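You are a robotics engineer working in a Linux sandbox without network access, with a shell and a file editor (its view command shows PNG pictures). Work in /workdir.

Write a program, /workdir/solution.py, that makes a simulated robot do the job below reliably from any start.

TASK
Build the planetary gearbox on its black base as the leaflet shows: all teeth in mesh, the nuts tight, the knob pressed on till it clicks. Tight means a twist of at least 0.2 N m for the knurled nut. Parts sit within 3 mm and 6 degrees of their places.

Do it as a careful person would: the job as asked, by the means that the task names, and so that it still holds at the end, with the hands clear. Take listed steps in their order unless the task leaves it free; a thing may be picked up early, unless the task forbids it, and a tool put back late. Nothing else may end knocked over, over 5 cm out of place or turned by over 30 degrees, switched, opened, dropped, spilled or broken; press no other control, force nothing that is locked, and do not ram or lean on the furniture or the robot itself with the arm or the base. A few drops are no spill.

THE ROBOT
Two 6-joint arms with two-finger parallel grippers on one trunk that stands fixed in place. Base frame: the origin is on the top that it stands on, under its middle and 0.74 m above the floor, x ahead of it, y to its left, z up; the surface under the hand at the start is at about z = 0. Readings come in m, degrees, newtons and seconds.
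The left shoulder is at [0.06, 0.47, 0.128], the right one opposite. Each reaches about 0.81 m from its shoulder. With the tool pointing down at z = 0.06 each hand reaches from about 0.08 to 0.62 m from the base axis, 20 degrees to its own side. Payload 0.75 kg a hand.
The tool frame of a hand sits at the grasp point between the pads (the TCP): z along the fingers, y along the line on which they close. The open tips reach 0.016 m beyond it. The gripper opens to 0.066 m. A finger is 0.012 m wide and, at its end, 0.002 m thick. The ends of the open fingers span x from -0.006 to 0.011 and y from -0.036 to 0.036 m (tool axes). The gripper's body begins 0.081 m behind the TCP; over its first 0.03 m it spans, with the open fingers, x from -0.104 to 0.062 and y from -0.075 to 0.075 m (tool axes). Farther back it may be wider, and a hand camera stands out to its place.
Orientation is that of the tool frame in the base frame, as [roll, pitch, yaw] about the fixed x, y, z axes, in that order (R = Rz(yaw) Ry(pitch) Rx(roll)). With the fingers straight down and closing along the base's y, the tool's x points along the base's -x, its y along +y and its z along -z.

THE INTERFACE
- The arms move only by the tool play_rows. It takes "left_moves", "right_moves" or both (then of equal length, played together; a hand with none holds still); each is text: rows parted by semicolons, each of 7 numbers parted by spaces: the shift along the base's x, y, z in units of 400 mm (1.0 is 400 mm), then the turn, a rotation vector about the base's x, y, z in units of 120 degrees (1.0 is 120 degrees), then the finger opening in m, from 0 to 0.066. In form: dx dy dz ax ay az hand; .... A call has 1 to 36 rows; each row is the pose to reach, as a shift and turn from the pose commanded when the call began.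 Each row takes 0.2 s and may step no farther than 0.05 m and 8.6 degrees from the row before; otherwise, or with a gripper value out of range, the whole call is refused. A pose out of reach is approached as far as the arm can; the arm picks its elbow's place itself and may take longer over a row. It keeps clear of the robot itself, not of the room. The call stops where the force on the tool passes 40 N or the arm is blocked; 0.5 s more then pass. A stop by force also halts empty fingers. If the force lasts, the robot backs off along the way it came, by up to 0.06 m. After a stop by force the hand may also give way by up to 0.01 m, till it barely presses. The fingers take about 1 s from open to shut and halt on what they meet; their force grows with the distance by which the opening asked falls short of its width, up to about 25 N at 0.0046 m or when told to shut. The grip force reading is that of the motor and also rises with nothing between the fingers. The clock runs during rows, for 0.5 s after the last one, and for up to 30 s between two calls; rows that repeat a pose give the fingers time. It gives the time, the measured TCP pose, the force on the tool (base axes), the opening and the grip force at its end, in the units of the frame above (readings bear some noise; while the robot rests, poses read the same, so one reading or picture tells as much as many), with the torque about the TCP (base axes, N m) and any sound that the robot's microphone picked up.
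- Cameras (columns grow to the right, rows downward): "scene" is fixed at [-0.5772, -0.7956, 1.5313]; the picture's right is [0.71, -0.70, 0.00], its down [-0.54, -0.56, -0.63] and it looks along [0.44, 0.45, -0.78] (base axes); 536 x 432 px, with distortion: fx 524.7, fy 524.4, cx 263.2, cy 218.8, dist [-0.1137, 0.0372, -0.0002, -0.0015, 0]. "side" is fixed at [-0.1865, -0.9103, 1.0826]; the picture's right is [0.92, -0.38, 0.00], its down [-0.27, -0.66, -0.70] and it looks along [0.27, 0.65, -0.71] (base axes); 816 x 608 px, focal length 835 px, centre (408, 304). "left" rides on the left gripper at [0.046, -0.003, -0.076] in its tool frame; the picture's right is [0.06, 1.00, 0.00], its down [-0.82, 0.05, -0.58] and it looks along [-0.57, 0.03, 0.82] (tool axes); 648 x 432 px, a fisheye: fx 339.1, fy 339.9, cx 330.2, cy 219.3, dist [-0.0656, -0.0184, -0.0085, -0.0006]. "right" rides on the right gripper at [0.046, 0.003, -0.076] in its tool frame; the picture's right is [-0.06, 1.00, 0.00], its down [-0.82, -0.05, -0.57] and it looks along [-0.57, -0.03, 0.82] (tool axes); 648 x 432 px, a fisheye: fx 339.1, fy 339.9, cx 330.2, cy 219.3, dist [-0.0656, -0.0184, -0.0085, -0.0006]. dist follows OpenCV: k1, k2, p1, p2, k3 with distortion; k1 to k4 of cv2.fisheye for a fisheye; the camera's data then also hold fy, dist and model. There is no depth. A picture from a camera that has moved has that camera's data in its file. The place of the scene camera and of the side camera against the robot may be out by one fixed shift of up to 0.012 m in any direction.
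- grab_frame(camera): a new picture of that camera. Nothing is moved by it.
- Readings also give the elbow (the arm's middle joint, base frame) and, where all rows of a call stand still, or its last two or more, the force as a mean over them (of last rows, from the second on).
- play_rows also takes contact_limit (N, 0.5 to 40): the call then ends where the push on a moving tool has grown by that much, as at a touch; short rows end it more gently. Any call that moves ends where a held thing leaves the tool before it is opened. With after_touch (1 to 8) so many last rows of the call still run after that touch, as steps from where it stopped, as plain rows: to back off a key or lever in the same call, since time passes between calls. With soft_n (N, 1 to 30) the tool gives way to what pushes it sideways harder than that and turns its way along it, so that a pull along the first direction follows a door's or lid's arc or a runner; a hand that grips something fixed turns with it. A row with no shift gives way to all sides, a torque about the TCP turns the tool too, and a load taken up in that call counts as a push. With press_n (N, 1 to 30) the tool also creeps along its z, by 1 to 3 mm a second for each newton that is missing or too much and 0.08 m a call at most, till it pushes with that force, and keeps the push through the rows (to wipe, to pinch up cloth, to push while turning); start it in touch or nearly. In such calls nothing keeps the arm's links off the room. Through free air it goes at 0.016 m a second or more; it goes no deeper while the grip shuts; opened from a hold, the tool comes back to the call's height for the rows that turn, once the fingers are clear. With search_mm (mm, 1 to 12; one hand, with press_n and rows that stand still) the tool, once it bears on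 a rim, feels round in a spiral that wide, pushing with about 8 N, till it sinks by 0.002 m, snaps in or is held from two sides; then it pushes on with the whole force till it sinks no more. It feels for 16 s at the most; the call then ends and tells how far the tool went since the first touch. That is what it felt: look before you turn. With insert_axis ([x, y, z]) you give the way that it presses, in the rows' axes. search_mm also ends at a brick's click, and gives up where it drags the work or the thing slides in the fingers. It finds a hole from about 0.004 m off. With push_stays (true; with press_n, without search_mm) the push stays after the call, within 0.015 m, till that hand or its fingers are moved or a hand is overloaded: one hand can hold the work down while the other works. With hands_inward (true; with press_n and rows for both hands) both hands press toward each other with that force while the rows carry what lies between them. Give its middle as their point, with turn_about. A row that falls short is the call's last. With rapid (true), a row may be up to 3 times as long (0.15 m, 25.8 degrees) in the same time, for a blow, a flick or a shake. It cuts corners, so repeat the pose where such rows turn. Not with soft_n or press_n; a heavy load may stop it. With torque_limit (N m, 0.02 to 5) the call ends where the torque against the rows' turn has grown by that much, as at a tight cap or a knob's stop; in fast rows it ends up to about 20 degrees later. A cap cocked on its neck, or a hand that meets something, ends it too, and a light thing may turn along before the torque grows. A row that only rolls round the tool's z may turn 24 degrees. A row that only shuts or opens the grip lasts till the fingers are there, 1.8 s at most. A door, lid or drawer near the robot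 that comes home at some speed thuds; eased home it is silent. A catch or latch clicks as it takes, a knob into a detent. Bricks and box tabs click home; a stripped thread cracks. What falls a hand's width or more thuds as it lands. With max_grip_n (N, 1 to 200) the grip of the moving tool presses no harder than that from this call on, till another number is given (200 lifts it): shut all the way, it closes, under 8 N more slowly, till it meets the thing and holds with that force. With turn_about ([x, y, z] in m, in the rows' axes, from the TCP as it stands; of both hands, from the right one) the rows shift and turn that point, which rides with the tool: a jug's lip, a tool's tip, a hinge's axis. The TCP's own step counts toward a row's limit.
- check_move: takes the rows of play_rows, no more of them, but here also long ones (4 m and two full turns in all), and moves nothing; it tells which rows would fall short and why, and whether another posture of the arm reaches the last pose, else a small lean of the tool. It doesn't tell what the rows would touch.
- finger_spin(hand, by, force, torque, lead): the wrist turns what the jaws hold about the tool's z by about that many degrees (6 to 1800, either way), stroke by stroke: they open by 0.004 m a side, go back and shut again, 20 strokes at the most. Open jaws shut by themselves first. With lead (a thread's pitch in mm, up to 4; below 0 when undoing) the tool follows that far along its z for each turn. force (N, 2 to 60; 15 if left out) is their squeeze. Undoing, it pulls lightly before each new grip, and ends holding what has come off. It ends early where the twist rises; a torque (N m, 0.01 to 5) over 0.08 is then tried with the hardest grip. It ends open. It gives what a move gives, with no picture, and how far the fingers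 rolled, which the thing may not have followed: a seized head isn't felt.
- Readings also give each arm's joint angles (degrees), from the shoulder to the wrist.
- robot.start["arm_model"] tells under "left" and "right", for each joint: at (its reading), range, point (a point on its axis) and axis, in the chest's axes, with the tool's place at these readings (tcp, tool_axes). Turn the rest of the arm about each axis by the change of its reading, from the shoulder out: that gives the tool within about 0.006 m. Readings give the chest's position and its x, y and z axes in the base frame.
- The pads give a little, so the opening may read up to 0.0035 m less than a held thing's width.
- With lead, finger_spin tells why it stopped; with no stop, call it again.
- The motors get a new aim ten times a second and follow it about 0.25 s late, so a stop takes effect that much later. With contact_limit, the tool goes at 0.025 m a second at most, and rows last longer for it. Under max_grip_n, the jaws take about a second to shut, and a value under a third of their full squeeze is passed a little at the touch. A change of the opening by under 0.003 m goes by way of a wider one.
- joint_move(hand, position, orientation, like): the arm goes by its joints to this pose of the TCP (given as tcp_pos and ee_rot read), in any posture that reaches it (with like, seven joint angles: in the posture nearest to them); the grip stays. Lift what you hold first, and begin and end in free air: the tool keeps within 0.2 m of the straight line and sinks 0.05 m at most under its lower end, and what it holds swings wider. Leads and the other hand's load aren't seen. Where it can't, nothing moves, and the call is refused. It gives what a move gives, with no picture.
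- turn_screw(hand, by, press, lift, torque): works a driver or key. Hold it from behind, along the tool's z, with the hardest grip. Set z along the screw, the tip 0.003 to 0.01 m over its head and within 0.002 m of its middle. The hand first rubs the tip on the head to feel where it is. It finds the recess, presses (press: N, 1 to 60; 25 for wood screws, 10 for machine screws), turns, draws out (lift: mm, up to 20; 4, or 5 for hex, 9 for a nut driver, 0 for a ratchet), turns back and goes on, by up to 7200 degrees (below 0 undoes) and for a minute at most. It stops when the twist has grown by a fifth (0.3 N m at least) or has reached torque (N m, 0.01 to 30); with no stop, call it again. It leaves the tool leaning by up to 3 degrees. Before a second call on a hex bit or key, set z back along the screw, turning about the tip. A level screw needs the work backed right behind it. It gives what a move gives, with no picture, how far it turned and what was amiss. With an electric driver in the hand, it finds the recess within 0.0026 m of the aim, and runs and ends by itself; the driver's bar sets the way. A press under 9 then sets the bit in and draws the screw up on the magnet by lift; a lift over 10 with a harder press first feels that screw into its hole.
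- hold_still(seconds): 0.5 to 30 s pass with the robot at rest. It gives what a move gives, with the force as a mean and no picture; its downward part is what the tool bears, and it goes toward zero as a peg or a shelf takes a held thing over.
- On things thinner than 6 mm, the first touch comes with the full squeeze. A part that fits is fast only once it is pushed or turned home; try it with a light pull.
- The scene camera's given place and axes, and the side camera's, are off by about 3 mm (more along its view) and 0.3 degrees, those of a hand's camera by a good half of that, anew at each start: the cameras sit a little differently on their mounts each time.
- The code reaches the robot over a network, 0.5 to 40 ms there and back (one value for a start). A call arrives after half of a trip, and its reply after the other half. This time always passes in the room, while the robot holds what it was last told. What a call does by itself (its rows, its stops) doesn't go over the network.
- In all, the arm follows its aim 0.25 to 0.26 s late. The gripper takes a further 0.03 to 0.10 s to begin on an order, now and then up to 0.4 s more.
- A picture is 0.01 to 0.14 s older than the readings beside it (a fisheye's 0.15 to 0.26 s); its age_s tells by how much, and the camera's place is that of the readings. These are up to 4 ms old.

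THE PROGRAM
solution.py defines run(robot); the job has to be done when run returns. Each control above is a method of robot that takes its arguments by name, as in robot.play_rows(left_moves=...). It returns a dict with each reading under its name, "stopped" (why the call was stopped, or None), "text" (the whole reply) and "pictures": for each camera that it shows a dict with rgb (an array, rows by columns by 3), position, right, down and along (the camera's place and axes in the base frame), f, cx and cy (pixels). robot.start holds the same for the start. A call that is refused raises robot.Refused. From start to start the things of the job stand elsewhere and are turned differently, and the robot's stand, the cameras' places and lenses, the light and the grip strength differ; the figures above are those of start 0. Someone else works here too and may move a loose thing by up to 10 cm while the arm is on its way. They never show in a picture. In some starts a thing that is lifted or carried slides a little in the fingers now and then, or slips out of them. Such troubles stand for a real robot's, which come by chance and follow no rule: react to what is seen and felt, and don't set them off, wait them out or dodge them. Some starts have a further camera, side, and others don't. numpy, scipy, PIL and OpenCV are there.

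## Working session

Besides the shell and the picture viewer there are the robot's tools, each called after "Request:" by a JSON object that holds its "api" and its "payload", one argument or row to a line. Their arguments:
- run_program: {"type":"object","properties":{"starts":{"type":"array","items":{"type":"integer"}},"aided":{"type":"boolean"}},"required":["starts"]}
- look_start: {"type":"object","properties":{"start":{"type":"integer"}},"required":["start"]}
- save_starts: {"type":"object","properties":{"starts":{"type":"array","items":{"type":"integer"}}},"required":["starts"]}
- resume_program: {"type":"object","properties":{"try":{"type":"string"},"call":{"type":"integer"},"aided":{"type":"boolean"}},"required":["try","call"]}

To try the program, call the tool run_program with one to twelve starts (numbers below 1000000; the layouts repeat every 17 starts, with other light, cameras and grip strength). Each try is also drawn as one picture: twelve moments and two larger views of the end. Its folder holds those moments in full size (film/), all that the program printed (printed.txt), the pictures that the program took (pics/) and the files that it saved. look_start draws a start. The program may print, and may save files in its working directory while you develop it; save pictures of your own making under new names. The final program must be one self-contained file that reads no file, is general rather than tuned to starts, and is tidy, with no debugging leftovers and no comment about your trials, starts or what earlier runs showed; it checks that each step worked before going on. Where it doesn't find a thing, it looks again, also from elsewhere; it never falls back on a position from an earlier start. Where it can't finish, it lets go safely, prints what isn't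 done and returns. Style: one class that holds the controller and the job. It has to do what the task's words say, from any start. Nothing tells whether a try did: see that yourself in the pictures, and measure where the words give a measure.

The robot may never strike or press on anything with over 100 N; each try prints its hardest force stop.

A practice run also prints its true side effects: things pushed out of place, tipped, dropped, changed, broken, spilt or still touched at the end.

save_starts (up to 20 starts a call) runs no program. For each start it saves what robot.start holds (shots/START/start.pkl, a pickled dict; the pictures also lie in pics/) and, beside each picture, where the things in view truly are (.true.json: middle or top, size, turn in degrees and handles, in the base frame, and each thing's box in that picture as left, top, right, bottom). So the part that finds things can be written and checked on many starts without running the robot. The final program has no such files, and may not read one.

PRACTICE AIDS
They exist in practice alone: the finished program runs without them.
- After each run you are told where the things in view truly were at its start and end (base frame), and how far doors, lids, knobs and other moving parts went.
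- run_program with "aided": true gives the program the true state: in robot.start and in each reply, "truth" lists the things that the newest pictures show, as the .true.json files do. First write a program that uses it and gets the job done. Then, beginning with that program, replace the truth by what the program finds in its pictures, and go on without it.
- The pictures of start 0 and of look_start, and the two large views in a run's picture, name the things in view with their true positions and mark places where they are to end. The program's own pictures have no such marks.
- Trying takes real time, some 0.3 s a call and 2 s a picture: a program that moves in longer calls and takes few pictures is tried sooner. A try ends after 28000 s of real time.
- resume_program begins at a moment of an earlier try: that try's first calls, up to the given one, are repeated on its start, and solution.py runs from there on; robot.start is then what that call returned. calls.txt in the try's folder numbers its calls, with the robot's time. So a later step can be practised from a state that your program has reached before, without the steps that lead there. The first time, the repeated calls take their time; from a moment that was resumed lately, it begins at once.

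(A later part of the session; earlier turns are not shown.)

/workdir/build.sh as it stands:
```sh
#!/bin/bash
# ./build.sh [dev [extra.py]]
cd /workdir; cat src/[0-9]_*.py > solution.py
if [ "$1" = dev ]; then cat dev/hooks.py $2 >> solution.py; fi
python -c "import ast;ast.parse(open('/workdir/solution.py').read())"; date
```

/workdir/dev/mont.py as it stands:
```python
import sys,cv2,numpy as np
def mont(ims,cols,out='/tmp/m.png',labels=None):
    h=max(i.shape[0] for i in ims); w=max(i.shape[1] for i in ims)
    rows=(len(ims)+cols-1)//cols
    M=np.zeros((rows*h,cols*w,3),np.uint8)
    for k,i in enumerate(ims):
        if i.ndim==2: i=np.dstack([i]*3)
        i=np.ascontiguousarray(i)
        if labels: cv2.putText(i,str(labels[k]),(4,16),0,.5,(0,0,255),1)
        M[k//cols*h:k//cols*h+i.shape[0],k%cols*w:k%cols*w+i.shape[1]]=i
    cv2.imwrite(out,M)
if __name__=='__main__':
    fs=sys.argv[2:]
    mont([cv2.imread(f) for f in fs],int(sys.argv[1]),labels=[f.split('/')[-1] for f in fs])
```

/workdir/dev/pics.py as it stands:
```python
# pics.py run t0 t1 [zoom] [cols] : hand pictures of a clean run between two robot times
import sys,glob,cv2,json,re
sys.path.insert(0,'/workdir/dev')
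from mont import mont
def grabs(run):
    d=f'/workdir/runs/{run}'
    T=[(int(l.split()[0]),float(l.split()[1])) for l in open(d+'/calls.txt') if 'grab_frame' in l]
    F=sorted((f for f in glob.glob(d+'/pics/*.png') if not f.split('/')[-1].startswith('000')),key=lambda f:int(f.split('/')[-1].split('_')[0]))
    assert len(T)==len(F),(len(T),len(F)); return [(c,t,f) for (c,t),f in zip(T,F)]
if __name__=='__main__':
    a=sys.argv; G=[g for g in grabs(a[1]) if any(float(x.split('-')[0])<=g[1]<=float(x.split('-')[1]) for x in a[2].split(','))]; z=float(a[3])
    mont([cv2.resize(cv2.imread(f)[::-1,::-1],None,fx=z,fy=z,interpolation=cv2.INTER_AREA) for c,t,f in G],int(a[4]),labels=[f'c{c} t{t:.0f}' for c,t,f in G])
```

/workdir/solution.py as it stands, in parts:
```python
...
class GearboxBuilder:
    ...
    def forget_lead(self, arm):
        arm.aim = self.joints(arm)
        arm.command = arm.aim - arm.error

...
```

Request:
{"api": "run_program", "payload": {
  "starts": [132,133,134,135,136,137,138,139,140,141]
}}

```text
start 132: the program ran to its end; ended at 1529 s after 1141 calls; force stops 0; side effects: none; picture: runs/034_start132/film.png
truly, at the start (base frame, m): bronze bush middle [0.286, 0.16, 0.008], turned 126.0 degrees; output carrier middle [0.404, 0.093, 0.017], turned -158.0 degrees; middle carrier middle [0.391, -0.199, 0.019], turned 99.0 degrees; planet gear middle [0.208, -0.003, 0.008], turned -15.0 degrees; planet gear middle [0.322, 0.055, 0.008], turned -9.0 degrees; planet gear middle [0.502, 0.119, 0.008], turned 8.0 degrees; planet gear middle [0.312, -0.27, 0.008], turned 172.0 degrees; planet gear middle [0.075, -0.23, 0.008], turned 0.0 degrees; planet gear middle [0.2, -0.357, 0.008], turned 27.0 degrees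; ring gear middle [0.227, 0.382, 0.012], turned -143.0 degrees; ring gear middle [0.403, -0.451, 0.012], turned 130.0 degrees; sun gear middle [0.185, -0.454, 0.026], turned -42.0 degrees; gearbox cover middle [0.448, 0.23, 0.009], turned 6.0 degrees; knurled nut middle [0.461, -0.171, 0.008], turned 72.0 degrees; knurled nut middle [0.234, -0.243, 0.008], turned -80.0 degrees; knurled nut middle [0.263, -0.357, 0.008], turned -78.0 degrees
truly, at the end (base frame, m): bronze bush middle [0.348, -0.05, 0.024], turned -63.0 degrees; output carrier middle [0.352, -0.056, 0.035], turned -61.0 degrees; middle carrier middle [0.341, -0.049, 0.055], turned 173.0 degrees; planet gear middle [0.366, -0.026, 0.067], turned -30.0 degrees; planet gear middle [0.318, -0.046, 0.067], turned 60.0 degrees; planet gear middle [0.36, -0.078, 0.067], turned -29.0 degrees; planet gear middle [0.362, -0.076, 0.045], turned 77.0 degrees; planet gear middle [0.318, -0.049, 0.045], turned 108.0 degrees; planet gear middle [0.364, -0.024, 0.045], turned 50.0 degrees; ring gear middle [0.343, -0.059, 0.066], turned 150.0 degrees; ring gear middle [0.343, -0.058, 0.042], turned 150.0 degrees; sun gear middle [0.348, -0.05, 0.084], turned 90.0 degrees; gearbox cover middle [0.34, -0.064, 0.087], turned 150.0 degrees; knurled nut middle [0.413, -0.05, 0.092], turned 61.0 degrees; knurled nut middle [0.315, 0.006, 0.092], turned -96.0 degrees; knurled nut middle [0.316, -0.106, 0.092], turned -107.0 degrees
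Trying again: the bush is not where it was.
The gearbox is built.

start 133: the program ran to its end; ended at 1612 s after 1181 calls; force stops 0; side effects: none; picture: runs/034_start133/film.png
truly, at the start (base frame, m): bronze bush middle [0.002, 0.116, 0.008], turned -14.0 degrees; output carrier middle [0.434, -0.044, 0.017], turned 175.0 degrees; middle carrier middle [0.143, -0.25, 0.019], turned -7.0 degrees; planet gear middle [0.416, 0.099, 0.008], turned -20.0 degrees; planet gear middle [0.3, 0.417, 0.008], turned 4.0 degrees; planet gear middle [0.162, 0.37, 0.008], turned 177.0 degrees; planet gear middle [-0.006, -0.257, 0.008], turned -127.0 degrees; planet gear middle [0.25, 0.152, 0.008], turned -160.0 degrees; planet gear middle [0.284, -0.177, 0.008], turned -143.0 degrees; ring gear middle [0.324, 0.292, 0.012], turned -117.0 degrees; ring gear middle [0.322, -0.314, 0.012], turned 172.0 degrees; sun gear middle [0.204, -0.332, 0.026], turned 93.0 degrees; gearbox cover middle [0.437, 0.243, 0.009], turned 6.0 degrees; knurled nut middle [0.113, -0.098, 0.008], turned -28.0 degrees; knurled nut middle [0.44, -0.212, 0.008], turned 178.0 degrees; knurled nut middle [0.443, -0.287, 0.008], turned 18.0 degrees
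truly, at the end (base frame, m): bronze bush middle [0.298, 0.0, 0.024], turned -72.0 degrees; output carrier middle [0.302, -0.006, 0.035], turned -54.0 degrees; middle carrier middle [0.301, -0.007, 0.055], turned -67.0 degrees; planet gear middle [0.31, -0.028, 0.067], turned -31.0 degrees; planet gear middle [0.268, -0.003, 0.045], turned 4.0 degrees; planet gear middle [0.316, 0.024, 0.067], turned 88.0 degrees; planet gear middle [0.268, 0.003, 0.067], turned 118.0 degrees; planet gear middle [0.31, 0.027, 0.045], turned -177.0 degrees; planet gear middle [0.316, -0.024, 0.045], turned 93.0 degrees; ring gear middle [0.308, 0.0, 0.042], turned -90.0 degrees; ring gear middle [0.293, -0.008, 0.066], turned 150.0 degrees; sun gear middle [0.298, 0.0, 0.084], turned 123.0 degrees; gearbox cover middle [0.29, 0.014, 0.087], turned 30.0 degrees; knurled nut middle [0.265, -0.056, 0.092], turned -128.0 degrees; knurled nut middle [0.265, 0.056, 0.092], turned -166.0 degrees; knurled nut middle [0.363, 0.0, 0.092], turned 49.0 degrees
Trying again: the bush does not go in.
Trying again: the cover does not go in.
The gearbox is built.

start 134: the program ran to its end; ended at 1633 s after 1201 calls; force stops 0; side effects: none; picture: runs/034_start134/film.png
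truly, at the start (base frame, m): bronze bush middle [0.489, -0.08, 0.008], turned 115.0 degrees; output carrier middle [0.233, 0.183, 0.017], turned 100.0 degrees; middle carrier middle [0.352, -0.174, 0.019], turned 92.0 degrees; planet gear middle [0.123, 0.326, 0.008], turned -91.0 degrees; planet gear middle [0.331, 0.3, 0.008], turned 155.0 degrees; planet gear middle [0.271, 0.283, 0.008], turned 98.0 degrees; planet gear middle [0.171, -0.136, 0.008], turned 175.0 degrees; planet gear middle [0.177, -0.371, 0.008], turned 9.0 degrees; planet gear middle [0.248, -0.148, 0.008], turned 119.0 degrees; ring gear middle [0.439, 0.387, 0.012], turned -86.0 degrees; ring gear middle [0.348, -0.313, 0.012], turned -57.0 degrees; sun gear middle [0.296, -0.074, 0.026], turned -51.0 degrees; gearbox cover middle [0.464, 0.238, 0.009], turned -6.0 degrees; knurled nut middle [0.228, 0.111, 0.008], turned 129.0 degrees; knurled nut middle [0.495, -0.023, 0.008], turned -7.0 degrees; knurled nut middle [0.496, 0.045, 0.008], turned 42.0 degrees
truly, at the end (base frame, m): bronze bush middle [0.348, 0.05, 0.024], turned 86.0 degrees; output carrier middle [0.352, 0.056, 0.035], turned 59.0 degrees; middle carrier middle [0.351, 0.043, 0.055], turned -65.0 degrees; planet gear middle [0.318, 0.053, 0.067], turned -6.0 degrees; planet gear middle [0.363, 0.076, 0.045], turned 45.0 degrees; planet gear middle [0.318, 0.051, 0.045], turned 138.0 degrees; planet gear middle [0.362, 0.024, 0.045], turned -162.0 degrees; planet gear middle [0.365, 0.074, 0.067], turned 174.0 degrees; planet gear middle [0.361, 0.023, 0.067], turned -35.0 degrees; ring gear middle [0.358, 0.05, 0.042], turned -90.0 degrees; ring gear middle [0.358, 0.05, 0.066], turned -90.0 degrees; sun gear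 middle [0.348, 0.05, 0.084], turned -49.0 degrees; gearbox cover middle [0.364, 0.05, 0.087], turned -90.0 degrees; knurled nut middle [0.315, 0.106, 0.092], turned 43.0 degrees; knurled nut middle [0.315, -0.006, 0.092], turned -21.0 degrees; knurled nut middle [0.413, 0.05, 0.092], turned 15.0 degrees
The gearbox is built.

start 135: the program ran to its end; ended at 1581 s after 1135 calls; force stops 0; side effects: none; picture: runs/034_start135/film.png
truly, at the start (base frame, m): bronze bush middle [0.242, 0.088, 0.008], turned -66.0 degrees; output carrier middle [0.232, -0.116, 0.017], turned -70.0 degrees; middle carrier middle [0.485, -0.031, 0.019], turned 151.0 degrees; planet gear middle [0.29, 0.235, 0.008], turned -5.0 degrees; planet gear middle [0.177, 0.17, 0.008], turned -98.0 degrees; planet gear middle [0.167, 0.039, 0.008], turned 10.0 degrees; planet gear middle [0.248, -0.217, 0.008], turned -17.0 degrees; planet gear middle [0.464, -0.213, 0.008], turned -24.0 degrees; planet gear middle [0.347, -0.238, 0.008], turned 106.0 degrees; ring gear middle [0.364, 0.393, 0.012], turned -46.0 degrees; ring gear middle [0.277, -0.369, 0.012], turned -166.0 degrees; sun gear middle [0.097, -0.101, 0.026], turned 46.0 degrees; gearbox cover middle [0.413, 0.175, 0.009], turned 2.0 degrees; knurled nut middle [0.299, 0.035, 0.008], turned -177.0 degrees; knurled nut middle [0.456, 0.068, 0.008], turned -68.0 degrees; knurled nut middle [0.455, -0.128, 0.008], turned 10.0 degrees
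truly, at the end (base frame, m): bronze bush middle [0.348, -0.05, 0.024], turned -108.0 degrees; middle carrier middle [0.341, -0.049, 0.055], turned 174.0 degrees; planet gear middle [0.318, -0.047, 0.067], turned -154.0 degrees; planet gear middle [0.366, -0.026, 0.067], turned 57.0 degrees; planet gear middle [0.364, -0.024, 0.045], turned 18.0 degrees; planet gear middle [0.36, -0.078, 0.067], turned -93.0 degrees; planet gear middle [0.363, -0.077, 0.045], turned -103.0 degrees; planet gear middle [0.318, -0.05, 0.045], turned -103.0 degrees; ring gear middle [0.343, -0.058, 0.066], turned 150.0 degrees; ring gear middle [0.358, -0.05, 0.042], turned -90.0 degrees; sun gear middle [0.347, -0.05, 0.084], turned 6.0 degrees; gearbox cover middle [0.339, -0.064, 0.087], turned 150.0 degrees; knurled nut middle [0.413, -0.05, 0.092], turned 169.0 degrees; knurled nut middle [0.315, 0.006, 0.092], turned -101.0 degrees; knurled nut middle [0.316, -0.106, 0.092], turned 11.0 degrees; drive knob middle [0.347, -0.05, 0.113], turned -177.0 degrees
Trying again: the planet does not go in.
The gearbox is built.

start 136: the program ran to its end; ended at 1519 s after 1095 calls; force stops 0; side effects: none; picture: runs/034_start136/film.png
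truly, at the start (base frame, m): bronze bush middle [0.1, -0.136, 0.008], turned -148.0 degrees; output carrier middle [-0.082, 0.175, 0.017], turned 107.0 degrees; middle carrier middle [0.34, -0.013, 0.019], turned 155.0 degrees; planet gear middle [0.092, 0.154, 0.008], turned 130.0 degrees; planet gear middle [0.145, 0.258, 0.008], turned -30.0 degrees; planet gear middle [0.297, 0.131, 0.008], turned 176.0 degrees; planet gear middle [0.063, -0.074, 0.008], turned -2.0 degrees; planet gear middle [-0.015, -0.116, 0.008], turned -28.0 degrees; planet gear middle [0.22, -0.229, 0.008], turned 107.0 degrees; ring gear middle [0.221, 0.378, 0.012], turned -1.0 degrees; ring gear middle [0.215, -0.38, 0.012], turned -15.0 degrees; sun gear middle [0.404, -0.361, 0.026], turned 142.0 degrees; gearbox cover middle [0.295, 0.231, 0.009], turned -1.0 degrees; knurled nut middle [0.238, -0.171, 0.008], turned 25.0 degrees; knurled nut middle [0.225, 0.083, 0.008], turned 148.0 degrees; knurled nut middle [0.157, -0.159, 0.008], turned 2.0 degrees
truly, at the end (base frame, m): bronze bush middle [0.198, -0.05, 0.024], turned -103.0 degrees; output carrier middle [0.19, -0.05, 0.035], turned -179.0 degrees; middle carrier middle [0.191, -0.05, 0.055], turned -179.0 degrees; planet gear middle [0.213, -0.024, 0.067], turned 103.0 degrees; planet gear middle [0.213, -0.076, 0.045], turned -17.0 degrees; planet gear middle [0.168, -0.05, 0.045], turned -135.0 degrees; planet gear middle [0.168, -0.05, 0.067], turned -139.0 degrees; planet gear middle [0.214, -0.076, 0.067], turned 13.0 degrees; planet gear middle [0.213, -0.024, 0.045], turned 106.0 degrees; ring gear middle [0.208, -0.05, 0.066], turned -90.0 degrees; ring gear middle [0.193, -0.041, 0.042], turned 30.0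 degrees; sun gear middle [0.198, -0.05, 0.084], turned -116.0 degrees; gearbox cover middle [0.19, -0.036, 0.087], turned 30.0 degrees; knurled nut middle [0.166, -0.106, 0.092], turned -28.0 degrees; knurled nut middle [0.165, 0.006, 0.092], turned 134.0 degrees; knurled nut middle [0.263, -0.05, 0.092], turned -30.0 degrees
Trying again: the planet does not go in.
The gearbox is built.

start 137: the program ran to its end; ended at 1592 s after 1190 calls; force stops 1, the hardest at 41 N; side effects: none; picture: runs/034_start137/film.png
truly, at the start (base frame, m): bronze bush middle [0.063, 0.25, 0.008], turned -175.0 degrees; output carrier middle [0.223, 0.077, 0.017], turned 79.0 degrees; middle carrier middle [0.387, -0.137, 0.019], turned -120.0 degrees; planet gear middle [0.478, 0.076, 0.008], turned -81.0 degrees; planet gear middle [0.136, 0.323, 0.008], turned 116.0 degrees; planet gear middle [0.209, 0.291, 0.008], turned -11.0 degrees; planet gear middle [0.512, -0.204, 0.008], turned -83.0 degrees; planet gear middle [0.172, -0.206, 0.008], turned 178.0 degrees; planet gear middle [0.17, -0.104, 0.008], turned 179.0 degrees; ring gear middle [0.488, 0.477, 0.012], turned 72.0 degrees; ring gear middle [0.326, -0.321, 0.012], turned 42.0 degrees; sun gear middle [0.177, -0.313, 0.026], turned -80.0 degrees; gearbox cover middle [0.332, 0.263, 0.009], turned -118.0 degrees; knurled nut middle [0.488, -0.075, 0.008], turned 30.0 degrees; knurled nut middle [0.493, -0.018, 0.008], turned 133.0 degrees; knurled nut middle [0.396, -0.062, 0.008], turned -169.0 degrees
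truly, at the end (base frame, m): output carrier middle [0.352, 0.056, 0.035], turned 56.0 degrees; middle carrier middle [0.35, 0.042, 0.055], turned -74.0 degrees; planet gear middle [0.319, 0.057, 0.067], turned -79.0 degrees; planet gear middle [0.361, 0.023, 0.045], turned 114.0 degrees; planet gear middle [0.318, 0.052, 0.045], turned 50.0 degrees; planet gear middle [0.369, 0.071, 0.067], turned -48.0 degrees; planet gear middle [0.357, 0.021, 0.067], turned 42.0 degrees; planet gear middle [0.365, 0.075, 0.045], turned -38.0 degrees; ring gear middle [0.343, 0.059, 0.042], turned 30.0 degrees; ring gear middle [0.343, 0.058, 0.066], turned 30.0 degrees; sun gear middle [0.348, 0.05, 0.084], turned 96.0 degrees; gearbox cover middle [0.364, 0.05, 0.087], turned -90.0 degrees; knurled nut middle [0.413, 0.05, 0.092], turned 20.0 degrees; knurled nut middle [0.315, 0.106, 0.092], turned 130.0 degrees; knurled nut middle [0.315, -0.006, 0.092], turned 61.0 degrees; drive knob middle [0.348, 0.05, 0.113], turned 133.0 degrees
Stopped: the knob does not come home.
Not fitted: knob.

start 138: the program ran to its end; ended at 1568 s after 1129 calls; force stops 0; side effects: none; picture: runs/034_start138/film.png
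truly, at the start (base frame, m): bronze bush middle [0.072, 0.092, 0.008], turned -2.0 degrees; output carrier middle [0.488, -0.011, 0.017], turned 7.0 degrees; middle carrier middle [0.241, 0.001, 0.019], turned 175.0 degrees; planet gear middle [0.367, 0.075, 0.008], turned -100.0 degrees; planet gear middle [0.441, 0.07, 0.008], turned 1.0 degrees; planet gear middle [0.28, 0.158, 0.008], turned 126.0 degrees; planet gear middle [0.381, -0.238, 0.008], turned 36.0 degrees; planet gear middle [0.217, -0.196, 0.008], turned 58.0 degrees; planet gear middle [0.293, -0.362, 0.008], turned 33.0 degrees; ring gear middle [0.449, 0.298, 0.012], turned -82.0 degrees; ring gear middle [0.52, -0.425, 0.012], turned -102.0 degrees; sun gear middle [0.463, -0.176, 0.026], turned -130.0 degrees; gearbox cover middle [0.47, 0.181, 0.009], turned 0.0 degrees; knurled nut middle [0.397, -0.341, 0.008], turned 164.0 degrees; knurled nut middle [0.469, -0.278, 0.008], turned 23.0 degrees; knurled nut middle [0.508, -0.1, 0.008], turned -144.0 degrees
truly, at the end (base frame, m): bronze bush middle [0.348, -0.049, 0.024], turned -62.0 degrees; output carrier middle [0.352, -0.055, 0.035], turned -53.0 degrees; middle carrier middle [0.351, -0.056, 0.055], turned -65.0 degrees; planet gear middle [0.318, -0.047, 0.067], turned -67.0 degrees; planet gear middle [0.36, -0.077, 0.067], turned -4.0 degrees; planet gear middle [0.36, -0.022, 0.045], turned -119.0 degrees; planet gear middle [0.366, -0.074, 0.045], turned 91.0 degrees; planet gear middle [0.365, -0.025, 0.067], turned 24.0 degrees; planet gear middle [0.318, -0.053, 0.045], turned 3.0 degrees; ring gear middle [0.358, -0.05, 0.066], turned -90.0 degrees; ring gear middle [0.358, -0.05, 0.042], turned -90.0 degrees;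 sun gear middle [0.348, -0.051, 0.084], turned -139.0 degrees; gearbox cover middle [0.34, -0.036, 0.087], turned 30.0 degrees; knurled nut middle [0.315, 0.006, 0.092], turned -169.0 degrees; knurled nut middle [0.316, -0.106, 0.092], turned -16.0 degrees; knurled nut middle [0.413, -0.05, 0.092], turned -161.0 degrees
The gearbox is built.

start 139: the program ran to its end; ended at 1579 s after 1149 calls; force stops 0; side effects: none; picture: runs/034_start139/film.png
truly, at the start (base frame, m): bronze bush middle [0.128, 0.3, 0.008], turned 14.0 degrees; output carrier middle [0.483, -0.023, 0.017], turned 127.0 degrees; middle carrier middle [0.091, -0.314, 0.019], turned -2.0 degrees; planet gear middle [0.494, 0.069, 0.008], turned -49.0 degrees; planet gear middle [0.2, 0.109, 0.008], turned 68.0 degrees; planet gear middle [0.292, 0.071, 0.008], turned -95.0 degrees; planet gear middle [0.394, -0.185, 0.008], turned -159.0 degrees; planet gear middle [0.241, -0.405, 0.008], turned -68.0 degrees; planet gear middle [0.235, -0.125, 0.008], turned 177.0 degrees; ring gear middle [0.337, 0.19, 0.012], turned -68.0 degrees; ring gear middle [0.425, -0.434, 0.012], turned -6.0 degrees; sun gear middle [0.155, -0.119, 0.026], turned -147.0 degrees; gearbox cover middle [0.467, 0.209, 0.009], turned 1.0 degrees; knurled nut middle [0.311, -0.197, 0.008], turned 50.0 degrees; knurled nut middle [0.368, -0.257, 0.008], turned -35.0 degrees; knurled nut middle [0.49, -0.115, 0.008], turned 113.0 degrees
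truly, at the end (base frame, m): bronze bush middle [0.348, -0.05, 0.024], turned -127.0 degrees; middle carrier middle [0.353, -0.055, 0.055], turned -48.0 degrees; planet gear middle [0.318, -0.056, 0.067], turned -39.0 degrees; planet gear middle [0.368, -0.072, 0.067], turned 83.0 degrees; planet gear middle [0.357, -0.021, 0.067], turned -99.0 degrees; planet gear middle [0.318, -0.051, 0.045], turned 160.0 degrees; planet gear middle [0.362, -0.023, 0.045], turned -22.0 degrees; planet gear middle [0.365, -0.075, 0.045], turned -141.0 degrees; ring gear middle [0.358, -0.05, 0.066], turned -90.0 degrees; ring gear middle [0.343, -0.041, 0.042], turned 30.0 degrees; sun gear middle [0.348, -0.05, 0.084], turned -164.0 degrees; gearbox cover middle [0.34, -0.064, 0.087], turned 150.0 degrees; knurled nut middle [0.316, -0.106, 0.092], turned -8.0 degrees; knurled nut middle [0.413, -0.05, 0.092], turned 4.0 degrees; knurled nut middle [0.315, 0.006, 0.092], turned 120.0 degrees; drive knob middle [0.348, -0.05, 0.113], turned 125.0 degrees
Trying again: the nut is not between the fingers.
The gearbox is built.

start 140: the program ran to its end; ended at 1581 s after 1176 calls; force stops 0; side effects: none; picture: runs/034_start140/film.png
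truly, at the start (base frame, m): bronze bush middle [0.215, 0.042, 0.008], turned 32.0 degrees; output carrier middle [0.356, 0.075, 0.017], turned 175.0 degrees; middle carrier middle [0.326, -0.196, 0.019], turned 166.0 degrees; planet gear middle [0.131, 0.162, 0.008], turned 87.0 degrees; planet gear middle [0.187, 0.341, 0.008], turned -41.0 degrees; planet gear middle [0.228, 0.208, 0.008], turned 5.0 degrees; planet gear middle [0.096, -0.185, 0.008], turned -74.0 degrees; planet gear middle [0.164, -0.115, 0.008], turned 59.0 degrees; planet gear middle [0.14, -0.305, 0.008], turned 142.0 degrees; ring gear middle [0.47, 0.359, 0.012], turned -73.0 degrees; ring gear middle [0.505, -0.415, 0.012], turned 146.0 degrees; sun gear middle [0.5, -0.075, 0.026], turned 142.0 degrees; gearbox cover middle [0.395, 0.194, 0.009], turned 5.0 degrees; knurled nut middle [0.43, 0.054, 0.008], turned 124.0 degrees; knurled nut middle [0.456, -0.166, 0.008], turned 136.0 degrees; knurled nut middle [0.276, -0.309, 0.008], turned -101.0 degrees
truly, at the end (base frame, m): bronze bush middle [0.348, -0.05, 0.024], turned -59.0 degrees; output carrier middle [0.351, -0.057, 0.035], turned -61.0 degrees; middle carrier middle [0.341, -0.05, 0.055], turned 178.0 degrees; planet gear middle [0.364, -0.025, 0.067], turned -133.0 degrees; planet gear middle [0.318, -0.049, 0.067], turned -163.0 degrees; planet gear middle [0.363, -0.077, 0.067], turned -42.0 degrees; planet gear middle [0.363, -0.076, 0.045], turned 135.0 degrees; planet gear middle [0.363, -0.024, 0.045], turned 46.0 degrees; planet gear middle [0.317, -0.05, 0.045], turned 76.0 degrees; ring gear middle [0.358, -0.05, 0.066], turned -90.0 degrees; ring gear middle [0.343, -0.058, 0.042], turned 150.0 degrees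; sun gear middle [0.348, -0.051, 0.084], turned 144.0 degrees; gearbox cover middle [0.34, -0.064, 0.087], turned 150.0 degrees; knurled nut middle [0.413, -0.05, 0.092], turned 159.0 degrees; knurled nut middle [0.316, -0.106, 0.092], turned 102.0 degrees; knurled nut middle [0.315, 0.006, 0.092], turned -102.0 degrees
Trying again: the bush is not where it was.
The gearbox is built.

start 141: the program ran to its end; ended at 1528 s after 1124 calls; force stops 0; side effects: none; picture: runs/034_start141/film.png
truly, at the start (base frame, m): bronze bush middle [0.269, 0.159, 0.008], turned -174.0 degrees; output carrier middle [0.179, -0.131, 0.017], turned 25.0 degrees; middle carrier middle [0.432, -0.182, 0.019], turned 72.0 degrees; planet gear middle [0.238, 0.007, 0.008], turned 140.0 degrees; planet gear middle [0.465, -0.011, 0.008], turned 76.0 degrees; planet gear middle [0.185, 0.37, 0.008], turned 137.0 degrees; planet gear middle [0.099, -0.313, 0.008], turned 124.0 degrees; planet gear middle [0.094, -0.223, 0.008], turned 70.0 degrees; planet gear middle [0.323, -0.178, 0.008], turned 126.0 degrees; ring gear middle [0.47, 0.302, 0.012], turned -106.0 degrees; ring gear middle [0.407, -0.33, 0.012], turned -167.0 degrees; sun gear middle [0.263, -0.271, 0.026], turned -110.0 degrees; gearbox cover middle [0.433, 0.195, 0.009], turned 28.0 degrees; knurled nut middle [0.434, 0.075, 0.008], turned 93.0 degrees; knurled nut middle [0.528, -0.34, 0.008], turned 146.0 degrees; knurled nut middle [0.186, -0.208, 0.008], turned -5.0 degrees
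truly, at the end (base frame, m): bronze bush middle [0.348, -0.05, 0.024], turned -141.0 degrees; output carrier middle [0.352, -0.044, 0.035], turned 58.0 degrees; middle carrier middle [0.352, -0.044, 0.055], turned 53.0 degrees; planet gear middle [0.359, -0.077, 0.067], turned -120.0 degrees; planet gear middle [0.318, -0.046, 0.067], turned 151.0 degrees; planet gear middle [0.366, -0.026, 0.067], turned -121.0 degrees; planet gear middle [0.364, -0.024, 0.045], turned 108.0 degrees; planet gear middle [0.362, -0.077, 0.045], turned 109.0 degrees; planet gear middle [0.318, -0.049, 0.045], turned 80.0 degrees; ring gear middle [0.358, -0.05, 0.066], turned -90.0 degrees; ring gear middle [0.358, -0.05, 0.042], turned -90.0 degrees; sun gear middle [0.348, -0.05, 0.084], turned -90.0 degrees; gearbox cover middle [0.34, -0.036, 0.087], turned 30.0 degrees; knurled nut middle [0.315, 0.006, 0.092], turned 64.0 degrees; knurled nut middle [0.413, -0.05, 0.092], turned 147.0 degrees; knurled nut middle [0.316, -0.106, 0.092], turned -63.0 degrees
The gearbox is built.
```

```bash
cd /workdir; tail -100 runs/034_start137/calls.txt | cut -c1-170; grep -h -i "snap\|click" runs/0[23]*/dev.txt | sed 's/[0-9.]\+//g' | sort | uniq -c
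```

```text
1091 1478.3 s play_rows
1092 1479.3 s hold_still
1093 1479.3 s grab_frame
1094 1482.4 s play_rows
1095 1483.4 s hold_still
1096 1483.5 s grab_frame
1097 1485.2 s play_rows
1098 1486.5 s play_rows
1099 1487.6 s play_rows
1100 1488.7 s play_rows
1101 1490.1 s play_rows
1102 1491.4 s play_rows
1103 1492.6 s play_rows
1104 1493.5 s play_rows
1105 1494.5 s hold_still
1106 1494.5 s grab_frame
1107 1496.3 s play_rows
1108 1497.7 s play_rows
1109 1499.0 s play_rows
1110 1500.3 s play_rows
1111 1501.7 s play_rows
1112 1503.0 s play_rows
1113 1504.0 s play_rows
1114 1504.9 s play_rows
1115 1506.6 s play_rows
1116 1507.8 s play_rows
1117 1508.8 s hold_still
1118 1508.8 s grab_frame
1119 1510.3 s play_rows
1120 1511.6 s play_rows
1121 1513.2 s play_rows
1122 1514.3 s play_rows
1123 1515.5 s play_rows
1124 1516.6 s play_rows
1125 1517.7 s play_rows
1126 1518.9 s play_rows
1127 1520.0 s play_rows
1128 1521.2 s play_rows
1129 1522.3 s play_rows
1130 1523.3 s hold_still
1131 1523.4 s grab_frame
1132 1524.8 s hold_still
1133 1524.9 s grab_frame
1134 1526.6 s play_rows
1135 1528.0 s play_rows
1136 1529.3 s play_rows
1137 1530.7 s play_rows
1138 1532.0 s play_rows
1139 1533.3 s play_rows
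1140 1534.3 s play_rows
1141 1535.6 s play_rows
1142 1537.2 s play_rows
1143 1538.3 s play_rows
1144 1539.3 s hold_still
1145 1539.3 s grab_frame
1146 1540.8 s play_rows
1147 1542.1 s play_rows
1148 1543.7 s play_rows
1149 1544.8 s play_rows
1150 1546.0 s play_rows
1151 1547.1 s play_rows
1152 1548.2 s play_rows
1153 1549.4 s play_rows
1154 1550.4 s hold_still
1155 1550.4 s grab_frame
1156 1551.8 s hold_still
1157 1551.8 s grab_frame
1158 1553.6 s play_rows
1159 1554.9 s play_rows
1160 1556.2 s play_rows
1161 1557.6 s play_rows
1162 1558.9 s play_rows
1163 1560.3 s play_rows
1164 1561.2 s play_rows
1165 1562.3 s play_rows
1166 1563.9 s play_rows
1167 1565.2 s play_rows
1168 1566.3 s hold_still
1169 1566.3 s grab_frame
1170 1567.8 s play_rows
1171 1569.1 s play_rows
1172 1570.5 s play_rows
1173 1571.7 s play_rows
1174 1572.7 s hold_still
1175 1572.8 s grab_frame
1176 1574.1 s play_rows
1177 1575.2 s hold_still
1178 1575.2 s grab_frame
1179 1577.0 s play_rows
1180 1578.3 s play_rows
1181 1579.6 s play_rows
1182 1581.0 s play_rows
1183 1582.3 s play_rows
1184 1583.7 s play_rows
1185 1584.6 s play_rows
1186 1586.2 s play_rows
1187 1587.3 s play_rows
1188 1588.3 s hold_still
1189 1588.3 s grab_frame
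1190 1592.0 s play_rows
      1     !! play_rows  heard: snap
     17    !! play_rows  heard: snap
```

View /workdir/runs/034_start137/film.png

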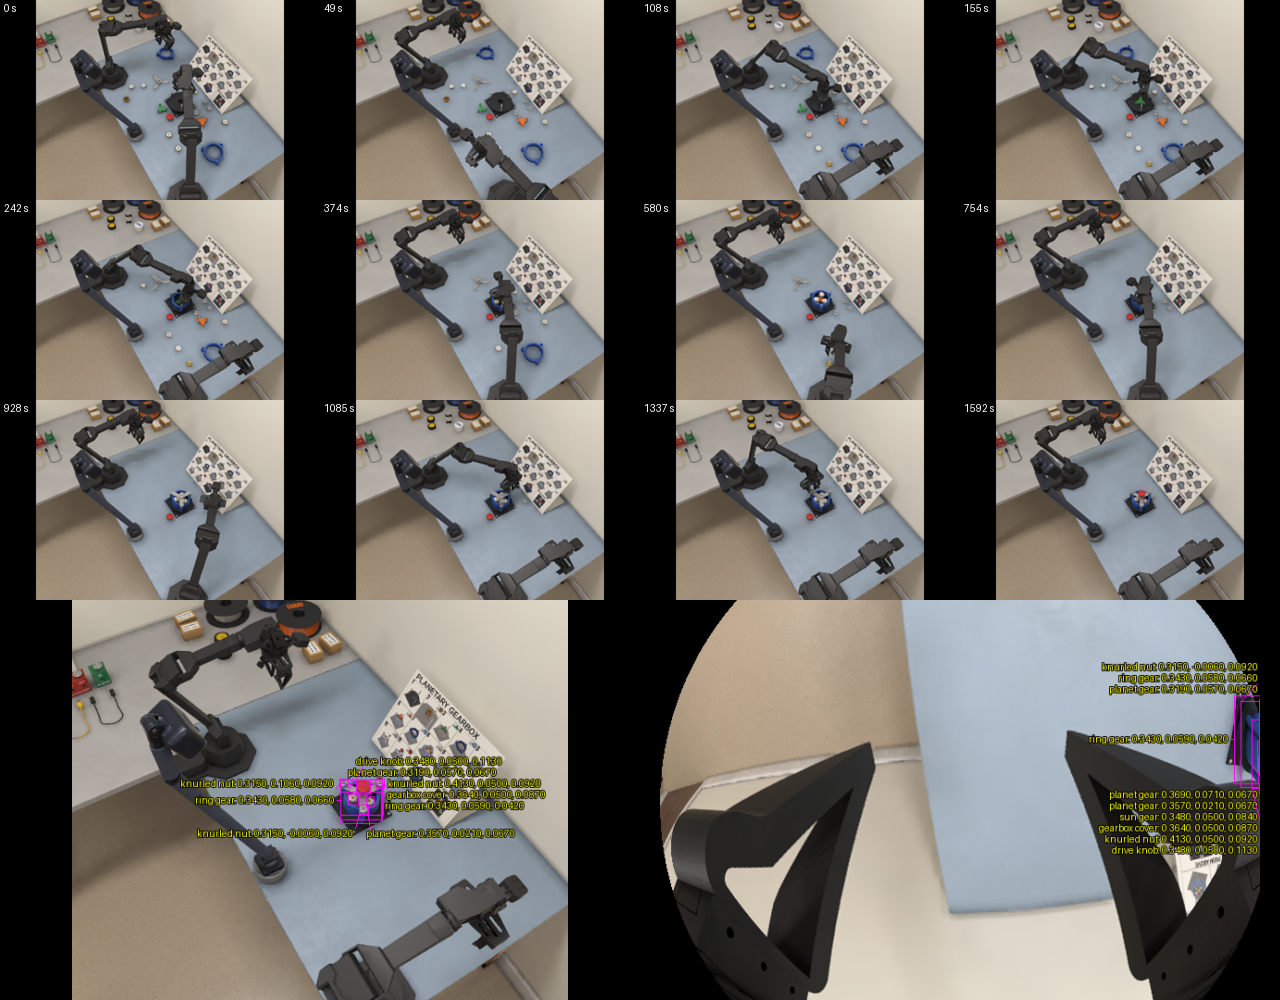

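```bash
cd /workdir && python dev/pics.py 034_start137 1465-1600 0.6 5
```

```text
(no output)
```

View /tmp/m.png

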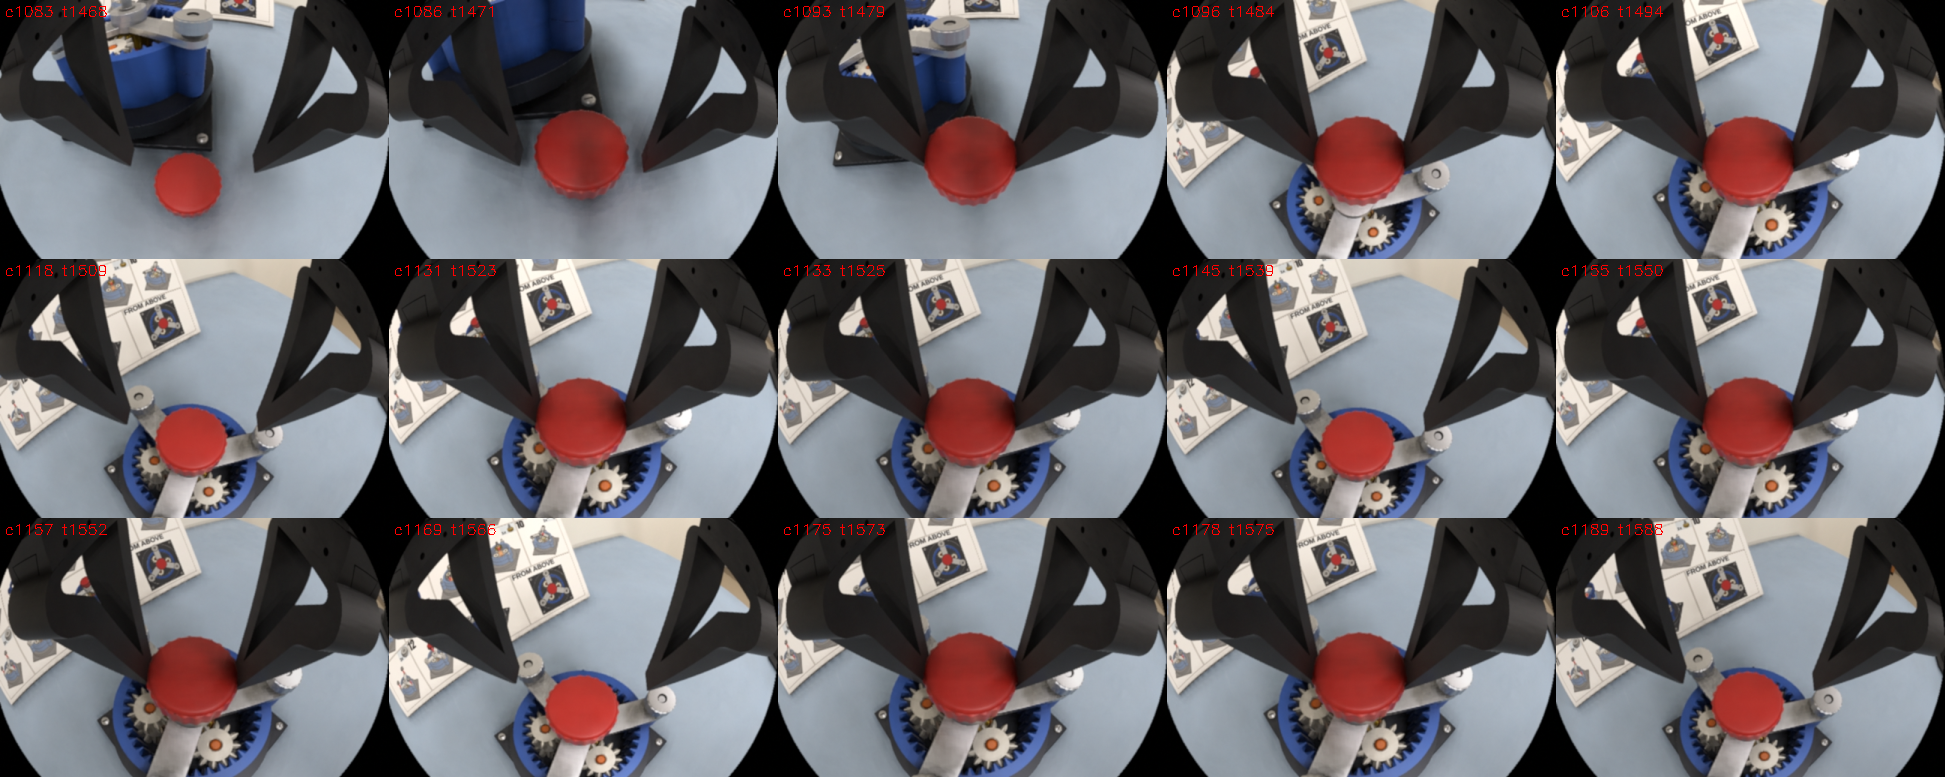

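```bash
cd /workdir && for f in runs/0[23][0-9]*/dev.txt; do if grep -q "fit_part.*knob" $f; then echo "$f $(awk '/fit_part .* knob/{f=1} f{print}' $f | grep "=inspect\|=plan\|snap\|passed" | sed 's/.*lean \(\S*\).*/lean \1/; s/.*heard: //' | tr -s ' ' | tr '\n' ' ' | cut -c1-230)"; fi; done; awk '/fit_part .* knob/{f=1} f{print}' runs/033_start130/dev.txt
```

```text
runs/021_start11/dev.txt lean -8 snap  =inspect[2] #148 q0.37/227 [-0.1 0.0 1.0]r[0.4 -0.8 -2.3] 
runs/021_start16/dev.txt lean 0 snap  =inspect[2] #161 q0.54/314 [0.0 0.0 0.7]r[0.9 -0.0 3.5] 
runs/021_start18/dev.txt lean 0 snap  =inspect[2] #143 q0.48/287 [0.0 -0.0 0.9]r[0.8 0.3 1.0] 
runs/021_start23/dev.txt lean 8 snap  =inspect[2] #170 q0.50/285 [0.0 -0.1 -0.1]r[1.2 0.3 2.8] 
runs/021_start9/dev.txt lean 0 snap  =inspect[2] #149 q0.47/273 [-0.0 0.1 1.0]r[0.5 -0.4 -3.9] 
runs/023_start1/dev.txt lean 0 snap  =inspect[2] #153 q0.50/293 [0.1 -0.2 0.1]r[2.0 -0.1 8.3] 
runs/023_start41/dev.txt lean -16 snap  =inspect[2] #147 q0.41/249 [-0.2 0.1 0.7]r[-0.3 -1.4 0.8] 
runs/023_start44/dev.txt lean 0 snap  =inspect[2] #153 q0.47/290 [-0.1 -0.2 -0.2]r[2.2 -1.0 0.2] 
runs/023_start6/dev.txt lean 8 snap  =inspect[2] #181 q0.45/266 [0.1 -0.2 -0.5]r[1.6 1.0 -7.7] 
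runs/026_start14/dev.txt lean 0  =inspect[11] #302 q0.27/118 [-0.0 0.0 9.9]r[-0.3 -0.9 -0.2] 
runs/026_start3/dev.txt lean 0  =inspect[2] #326 q0.44/199 [-0.1 -0.0 1.8]r[-0.3 -0.4 -0.7] snap  =inspect[2] #329 q0.51/301 [0.1 -0.1 0.7]r[1.4 0.5 -1.6] 
runs/033_start122/dev.txt lean 0 snap  =inspect[2] #160 q0.49/289 [-0.1 -0.1 0.4]r[2.1 -0.6 1.3] 
runs/033_start123/dev.txt lean 0 snap  =inspect[2] #282 q0.52/324 [-0.1 -0.1 0.1]r[1.7 -0.3 0.3] 
runs/033_start124/dev.txt lean 16 snap  =inspect[2] #169 q0.52/325 [-0.0 -0.0 -1.0]r[0.9 -0.4 -1.6] 
runs/033_start126/dev.txt lean -16 snap  =inspect[2] #169 q0.49/295 [-0.0 0.0 0.5]r[1.7 -0.0 -2.7] 
runs/033_start128/dev.txt lean 0 snap  =inspect[2] #179 q0.48/284 [-0.0 -0.0 0.4]r[1.4 -0.4 -2.3] 
runs/033_start129/dev.txt lean 0 snap  =inspect[2] #180 q0.44/272 [-0.1 -0.1 0.1]r[1.5 -0.9 -5.1] 
runs/033_start130/dev.txt lean -8 snap  =inspect[5] #166 q0.56/283 [-0.0 0.0 -0.7]r[0.9 -0.4 -0.4] 
runs/033_start131/dev.txt lean 16 snap  =inspect[2] #172 q0.57/333 [-0.0 -0.1 -0.5]r[0.9 -0.3 -0.5] 
 fit_part t=1883 c=1142 knob
  =plan right cost 7 from [330.4 -86.0] lean -8 q [50 29 84  8 65 82] tilt0 True
  pick t=1883 c=1142 right knob
   =sight_loose #160 q0.47/250 [0.8 0.6 -0.1]r[-0.0 -0.0 1.9] z-0.1 tilt0
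   =sight_loose #161 q0.39/256 [0.4 -0.4 -0.6]r[0.0 0.0 -3.3] z-0.8 tilt0
   =settle[3] [-0.6 0.1 -0.8]r[0.1 0.2 -0.2]
   =fingers[1] 31.0 -> 40.0 29.5N [1.0 -1.0 0.2]
   =sight_held #162 q0.48/233 [1.3 -0.0 0.3]r[-0.0 -0.0 -0.0] gap 40.0
  =carry_over[1] [65 27 63  1 96  4]
  insert t=1917 c=1161 right knob
   =sight_held #163 q0.50/254 [0.0 0.1 0.1]r[-0.0 0.1 -0.0] gap 40.0
   =sight_stack #163 q0.65/1335 [-0.4 0.4 -0.7]r[0.3 0.1 0.1] part [1.7 1.4 127.7] tilt 1.5
   lower t=1918 c=1163 right
    . [-0.6 1.0 20.5] p [0.4 -0.8 -2.5] F [2.4 3.5 4.9]
    . [-0.3 0.5 18.0] p [-0.2 -0.3 -1.6] F [2.2 2.4 5.1]
    . [-0.2 0.7 13.8] p [0.6 -0.3 0.8] F [6.8 13.9 3.7]
    . [-0.4 0.2 10.4] p [1.1 -0.5 0.4] F [6.6 14.7 3.3]
    . [-0.4 -0.2 4.6] p [1.1 -1.0 1.0] F [1.5 4.6 4.6]
    . [-0.3 0.2 4.1] p [-0.1 -0.3 0.5] F [1.0 1.5 4.3]
   =sight_held #164 q0.47/231 [0.0 -0.2 -0.2]r[-0.0 -0.4 0.0] gap 40.0
   =sight_stack #164 q0.67/1321 [0.1 -0.1 -0.0]r[-0.1 0.0 0.1] part [-0.2 0.1 100.9] tilt 0.5
  =insert[10] True
  press t=1928 c=1171 right
   !! play_rows 1930.6 heard: snap
  inspect t=1937 c=1176 right knob
   =sight_stack #165 q0.66/1563 [0.0 0.1 -0.0]r[0.1 -0.0 -0.1]
   =sight_seated[2] #165 q0.40/241 [-0.0 0.0 0.2]r[0.1 -0.8 2.7]
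   =sight_stack #166 q0.56/1404 [-0.2 -0.4 0.2]r[-0.2 0.0 -0.1]
   =sight_seated[2] #166 q0.56/283 [-0.0 0.0 -0.7]r[0.9 -0.4 -0.4]
  =inspect[5] #166 q0.56/283 [-0.0 0.0 -0.7]r[0.9 -0.4 -0.4]
```

```bash
cd /workdir && cp solution.py /tmp/clean34.py && cat > dev/x_knob.py <<'E'
def _main(d):
    arm=d.arms[1]
    def say(tag):
        r=d.reading; print(tag, r['t'], r['right_tcp_pos'], 'F',r['right_force'],'gap',r['right_opening'],r['right_grasp_force'],[l for l in r['text'].split('\n') if 'heard' in l or 'stopped' in l],[(x['centre'],x.get('foot_top_z'),x['tilt']) for x in r.get('truth') or [] if 'knob' in x['name']])
    say('start'); d.reading=d.robot.hold_still(seconds=.5); say('still')
    d.forget_lead(arm); arm.opening=.031
    for i in range(12):
        d.reading=d.robot.play_rows(right_moves='0 0 -0.005 0 0 0 0.031;0 0 -0.01 0 0 0 0.031;0 0 -0.015 0 0 0 0.031;0 0 -0.015 0 0 0 0.031'); say(i)
        if d.reading['stopped']: break
E
./build.sh dev dev/x_knob.py
```

```text
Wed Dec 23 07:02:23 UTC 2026
```

Request:
{"api": "resume_program", "payload": {
  "try": "034_start137",
  "call": 1104,
  "aided": true
}}

```text
start 137: the program ran to its end; ended at 1511 s after 13 calls; force stops 0; side effects: pg knob is still touched; picture: runs/035_start137/film.png
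truly, at the start (base frame, m): bronze bush middle [0.063, 0.25, 0.008], turned -175.0 degrees; output carrier middle [0.223, 0.077, 0.017], turned 79.0 degrees; middle carrier middle [0.387, -0.137, 0.019], turned -120.0 degrees; planet gear middle [0.478, 0.076, 0.008], turned -81.0 degrees; planet gear middle [0.136, 0.323, 0.008], turned 116.0 degrees; planet gear middle [0.209, 0.291, 0.008], turned -11.0 degrees; planet gear middle [0.512, -0.204, 0.008], turned -83.0 degrees; planet gear middle [0.172, -0.206, 0.008], turned 178.0 degrees; planet gear middle [0.17, -0.104, 0.008], turned 179.0 degrees; ring gear middle [0.488, 0.477, 0.012], turned 72.0 degrees; ring gear middle [0.326, -0.321, 0.012], turned 42.0 degrees; sun gear middle [0.177, -0.313, 0.026], turned -80.0 degrees; gearbox cover middle [0.332, 0.263, 0.009], turned -118.0 degrees; knurled nut middle [0.488, -0.075, 0.008], turned 30.0 degrees; knurled nut middle [0.493, -0.018, 0.008], turned 133.0 degrees; knurled nut middle [0.396, -0.062, 0.008], turned -169.0 degrees
truly, at the end (base frame, m): output carrier middle [0.352, 0.056, 0.035], turned 57.0 degrees; middle carrier middle [0.349, 0.042, 0.055], turned -73.0 degrees; planet gear middle [0.318, 0.057, 0.067], turned -79.0 degrees; planet gear middle [0.361, 0.023, 0.045], turned 115.0 degrees; planet gear middle [0.318, 0.052, 0.045], turned 50.0 degrees; planet gear middle [0.368, 0.072, 0.067], turned -49.0 degrees; planet gear middle [0.356, 0.021, 0.067], turned 42.0 degrees; planet gear middle [0.365, 0.075, 0.045], turned -39.0 degrees; ring gear middle [0.343, 0.059, 0.042], turned 30.0 degrees; ring gear middle [0.343, 0.058, 0.066], turned 30.0 degrees; sun gear middle [0.348, 0.05, 0.086], turned 97.0 degrees; gearbox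 cover middle [0.364, 0.05, 0.087], turned -90.0 degrees; knurled nut middle [0.413, 0.05, 0.092], turned 20.0 degrees; knurled nut middle [0.315, 0.106, 0.092], turned 130.0 degrees; knurled nut middle [0.315, -0.006, 0.092], turned 61.0 degrees; drive knob middle [0.348, 0.05, 0.114], turned 134.0 degrees
start 1493.5 [0.2766, -0.476, 0.2651] F [-0.4, -0.3, 0.7] gap 0.0661 0.0 [] []
still 1494.5 [0.2766, -0.476, 0.2651] F [0.3, -0.2, -0.6] gap 0.0661 0.1 ['heard: snap'] []
0 1495.8 [0.2775, -0.4762, 0.2604] F [4.1, 0.9, 5.7] gap 0.0312 0.1 [] []
1 1497.2 [0.2779, -0.476, 0.2541] F [3.6, 0.9, 4.8] gap 0.0312 0.1 [] []
2 1498.5 [0.278, -0.4761, 0.2468] F [5.9, -0.3, 5.4] gap 0.0312 0.0 [] []
3 1499.9 [0.2784, -0.4761, 0.2415] F [4.8, 0.5, 5.4] gap 0.0312 0.2 [] []
4 1501.2 [0.2779, -0.4766, 0.2351] F [6.5, -0.2, 5.4] gap 0.0312 0.0 [] []
5 1502.5 [0.2778, -0.4767, 0.229] F [6.5, -0.9, 5.6] gap 0.0312 0.1 [] []
6 1503.9 [0.2775, -0.4768, 0.2225] F [7.4, 1.0, 5.1] gap 0.0312 0.1 [] []
7 1505.2 [0.2771, -0.477, 0.2168] F [6.1, 0.3, 4.3] gap 0.0312 0.0 [] []
8 1506.6 [0.2775, -0.477, 0.211] F [6.4, -0.1, 4.5] gap 0.0312 0.0 [] []
9 1507.9 [0.2772, -0.4767, 0.2057] F [6.5, -0.5, 5.6] gap 0.0312 0.0 [] []
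10 1509.2 [0.2778, -0.4767, 0.2001] F [5.8, -0.6, 4.7] gap 0.0312 0.0 [] []
11 1510.6 [0.2774, -0.4767, 0.1949] F [4.7, 0.1, 4.4] gap 0.0312 0.1 [] []
built 0 real 78 cpu 2
```

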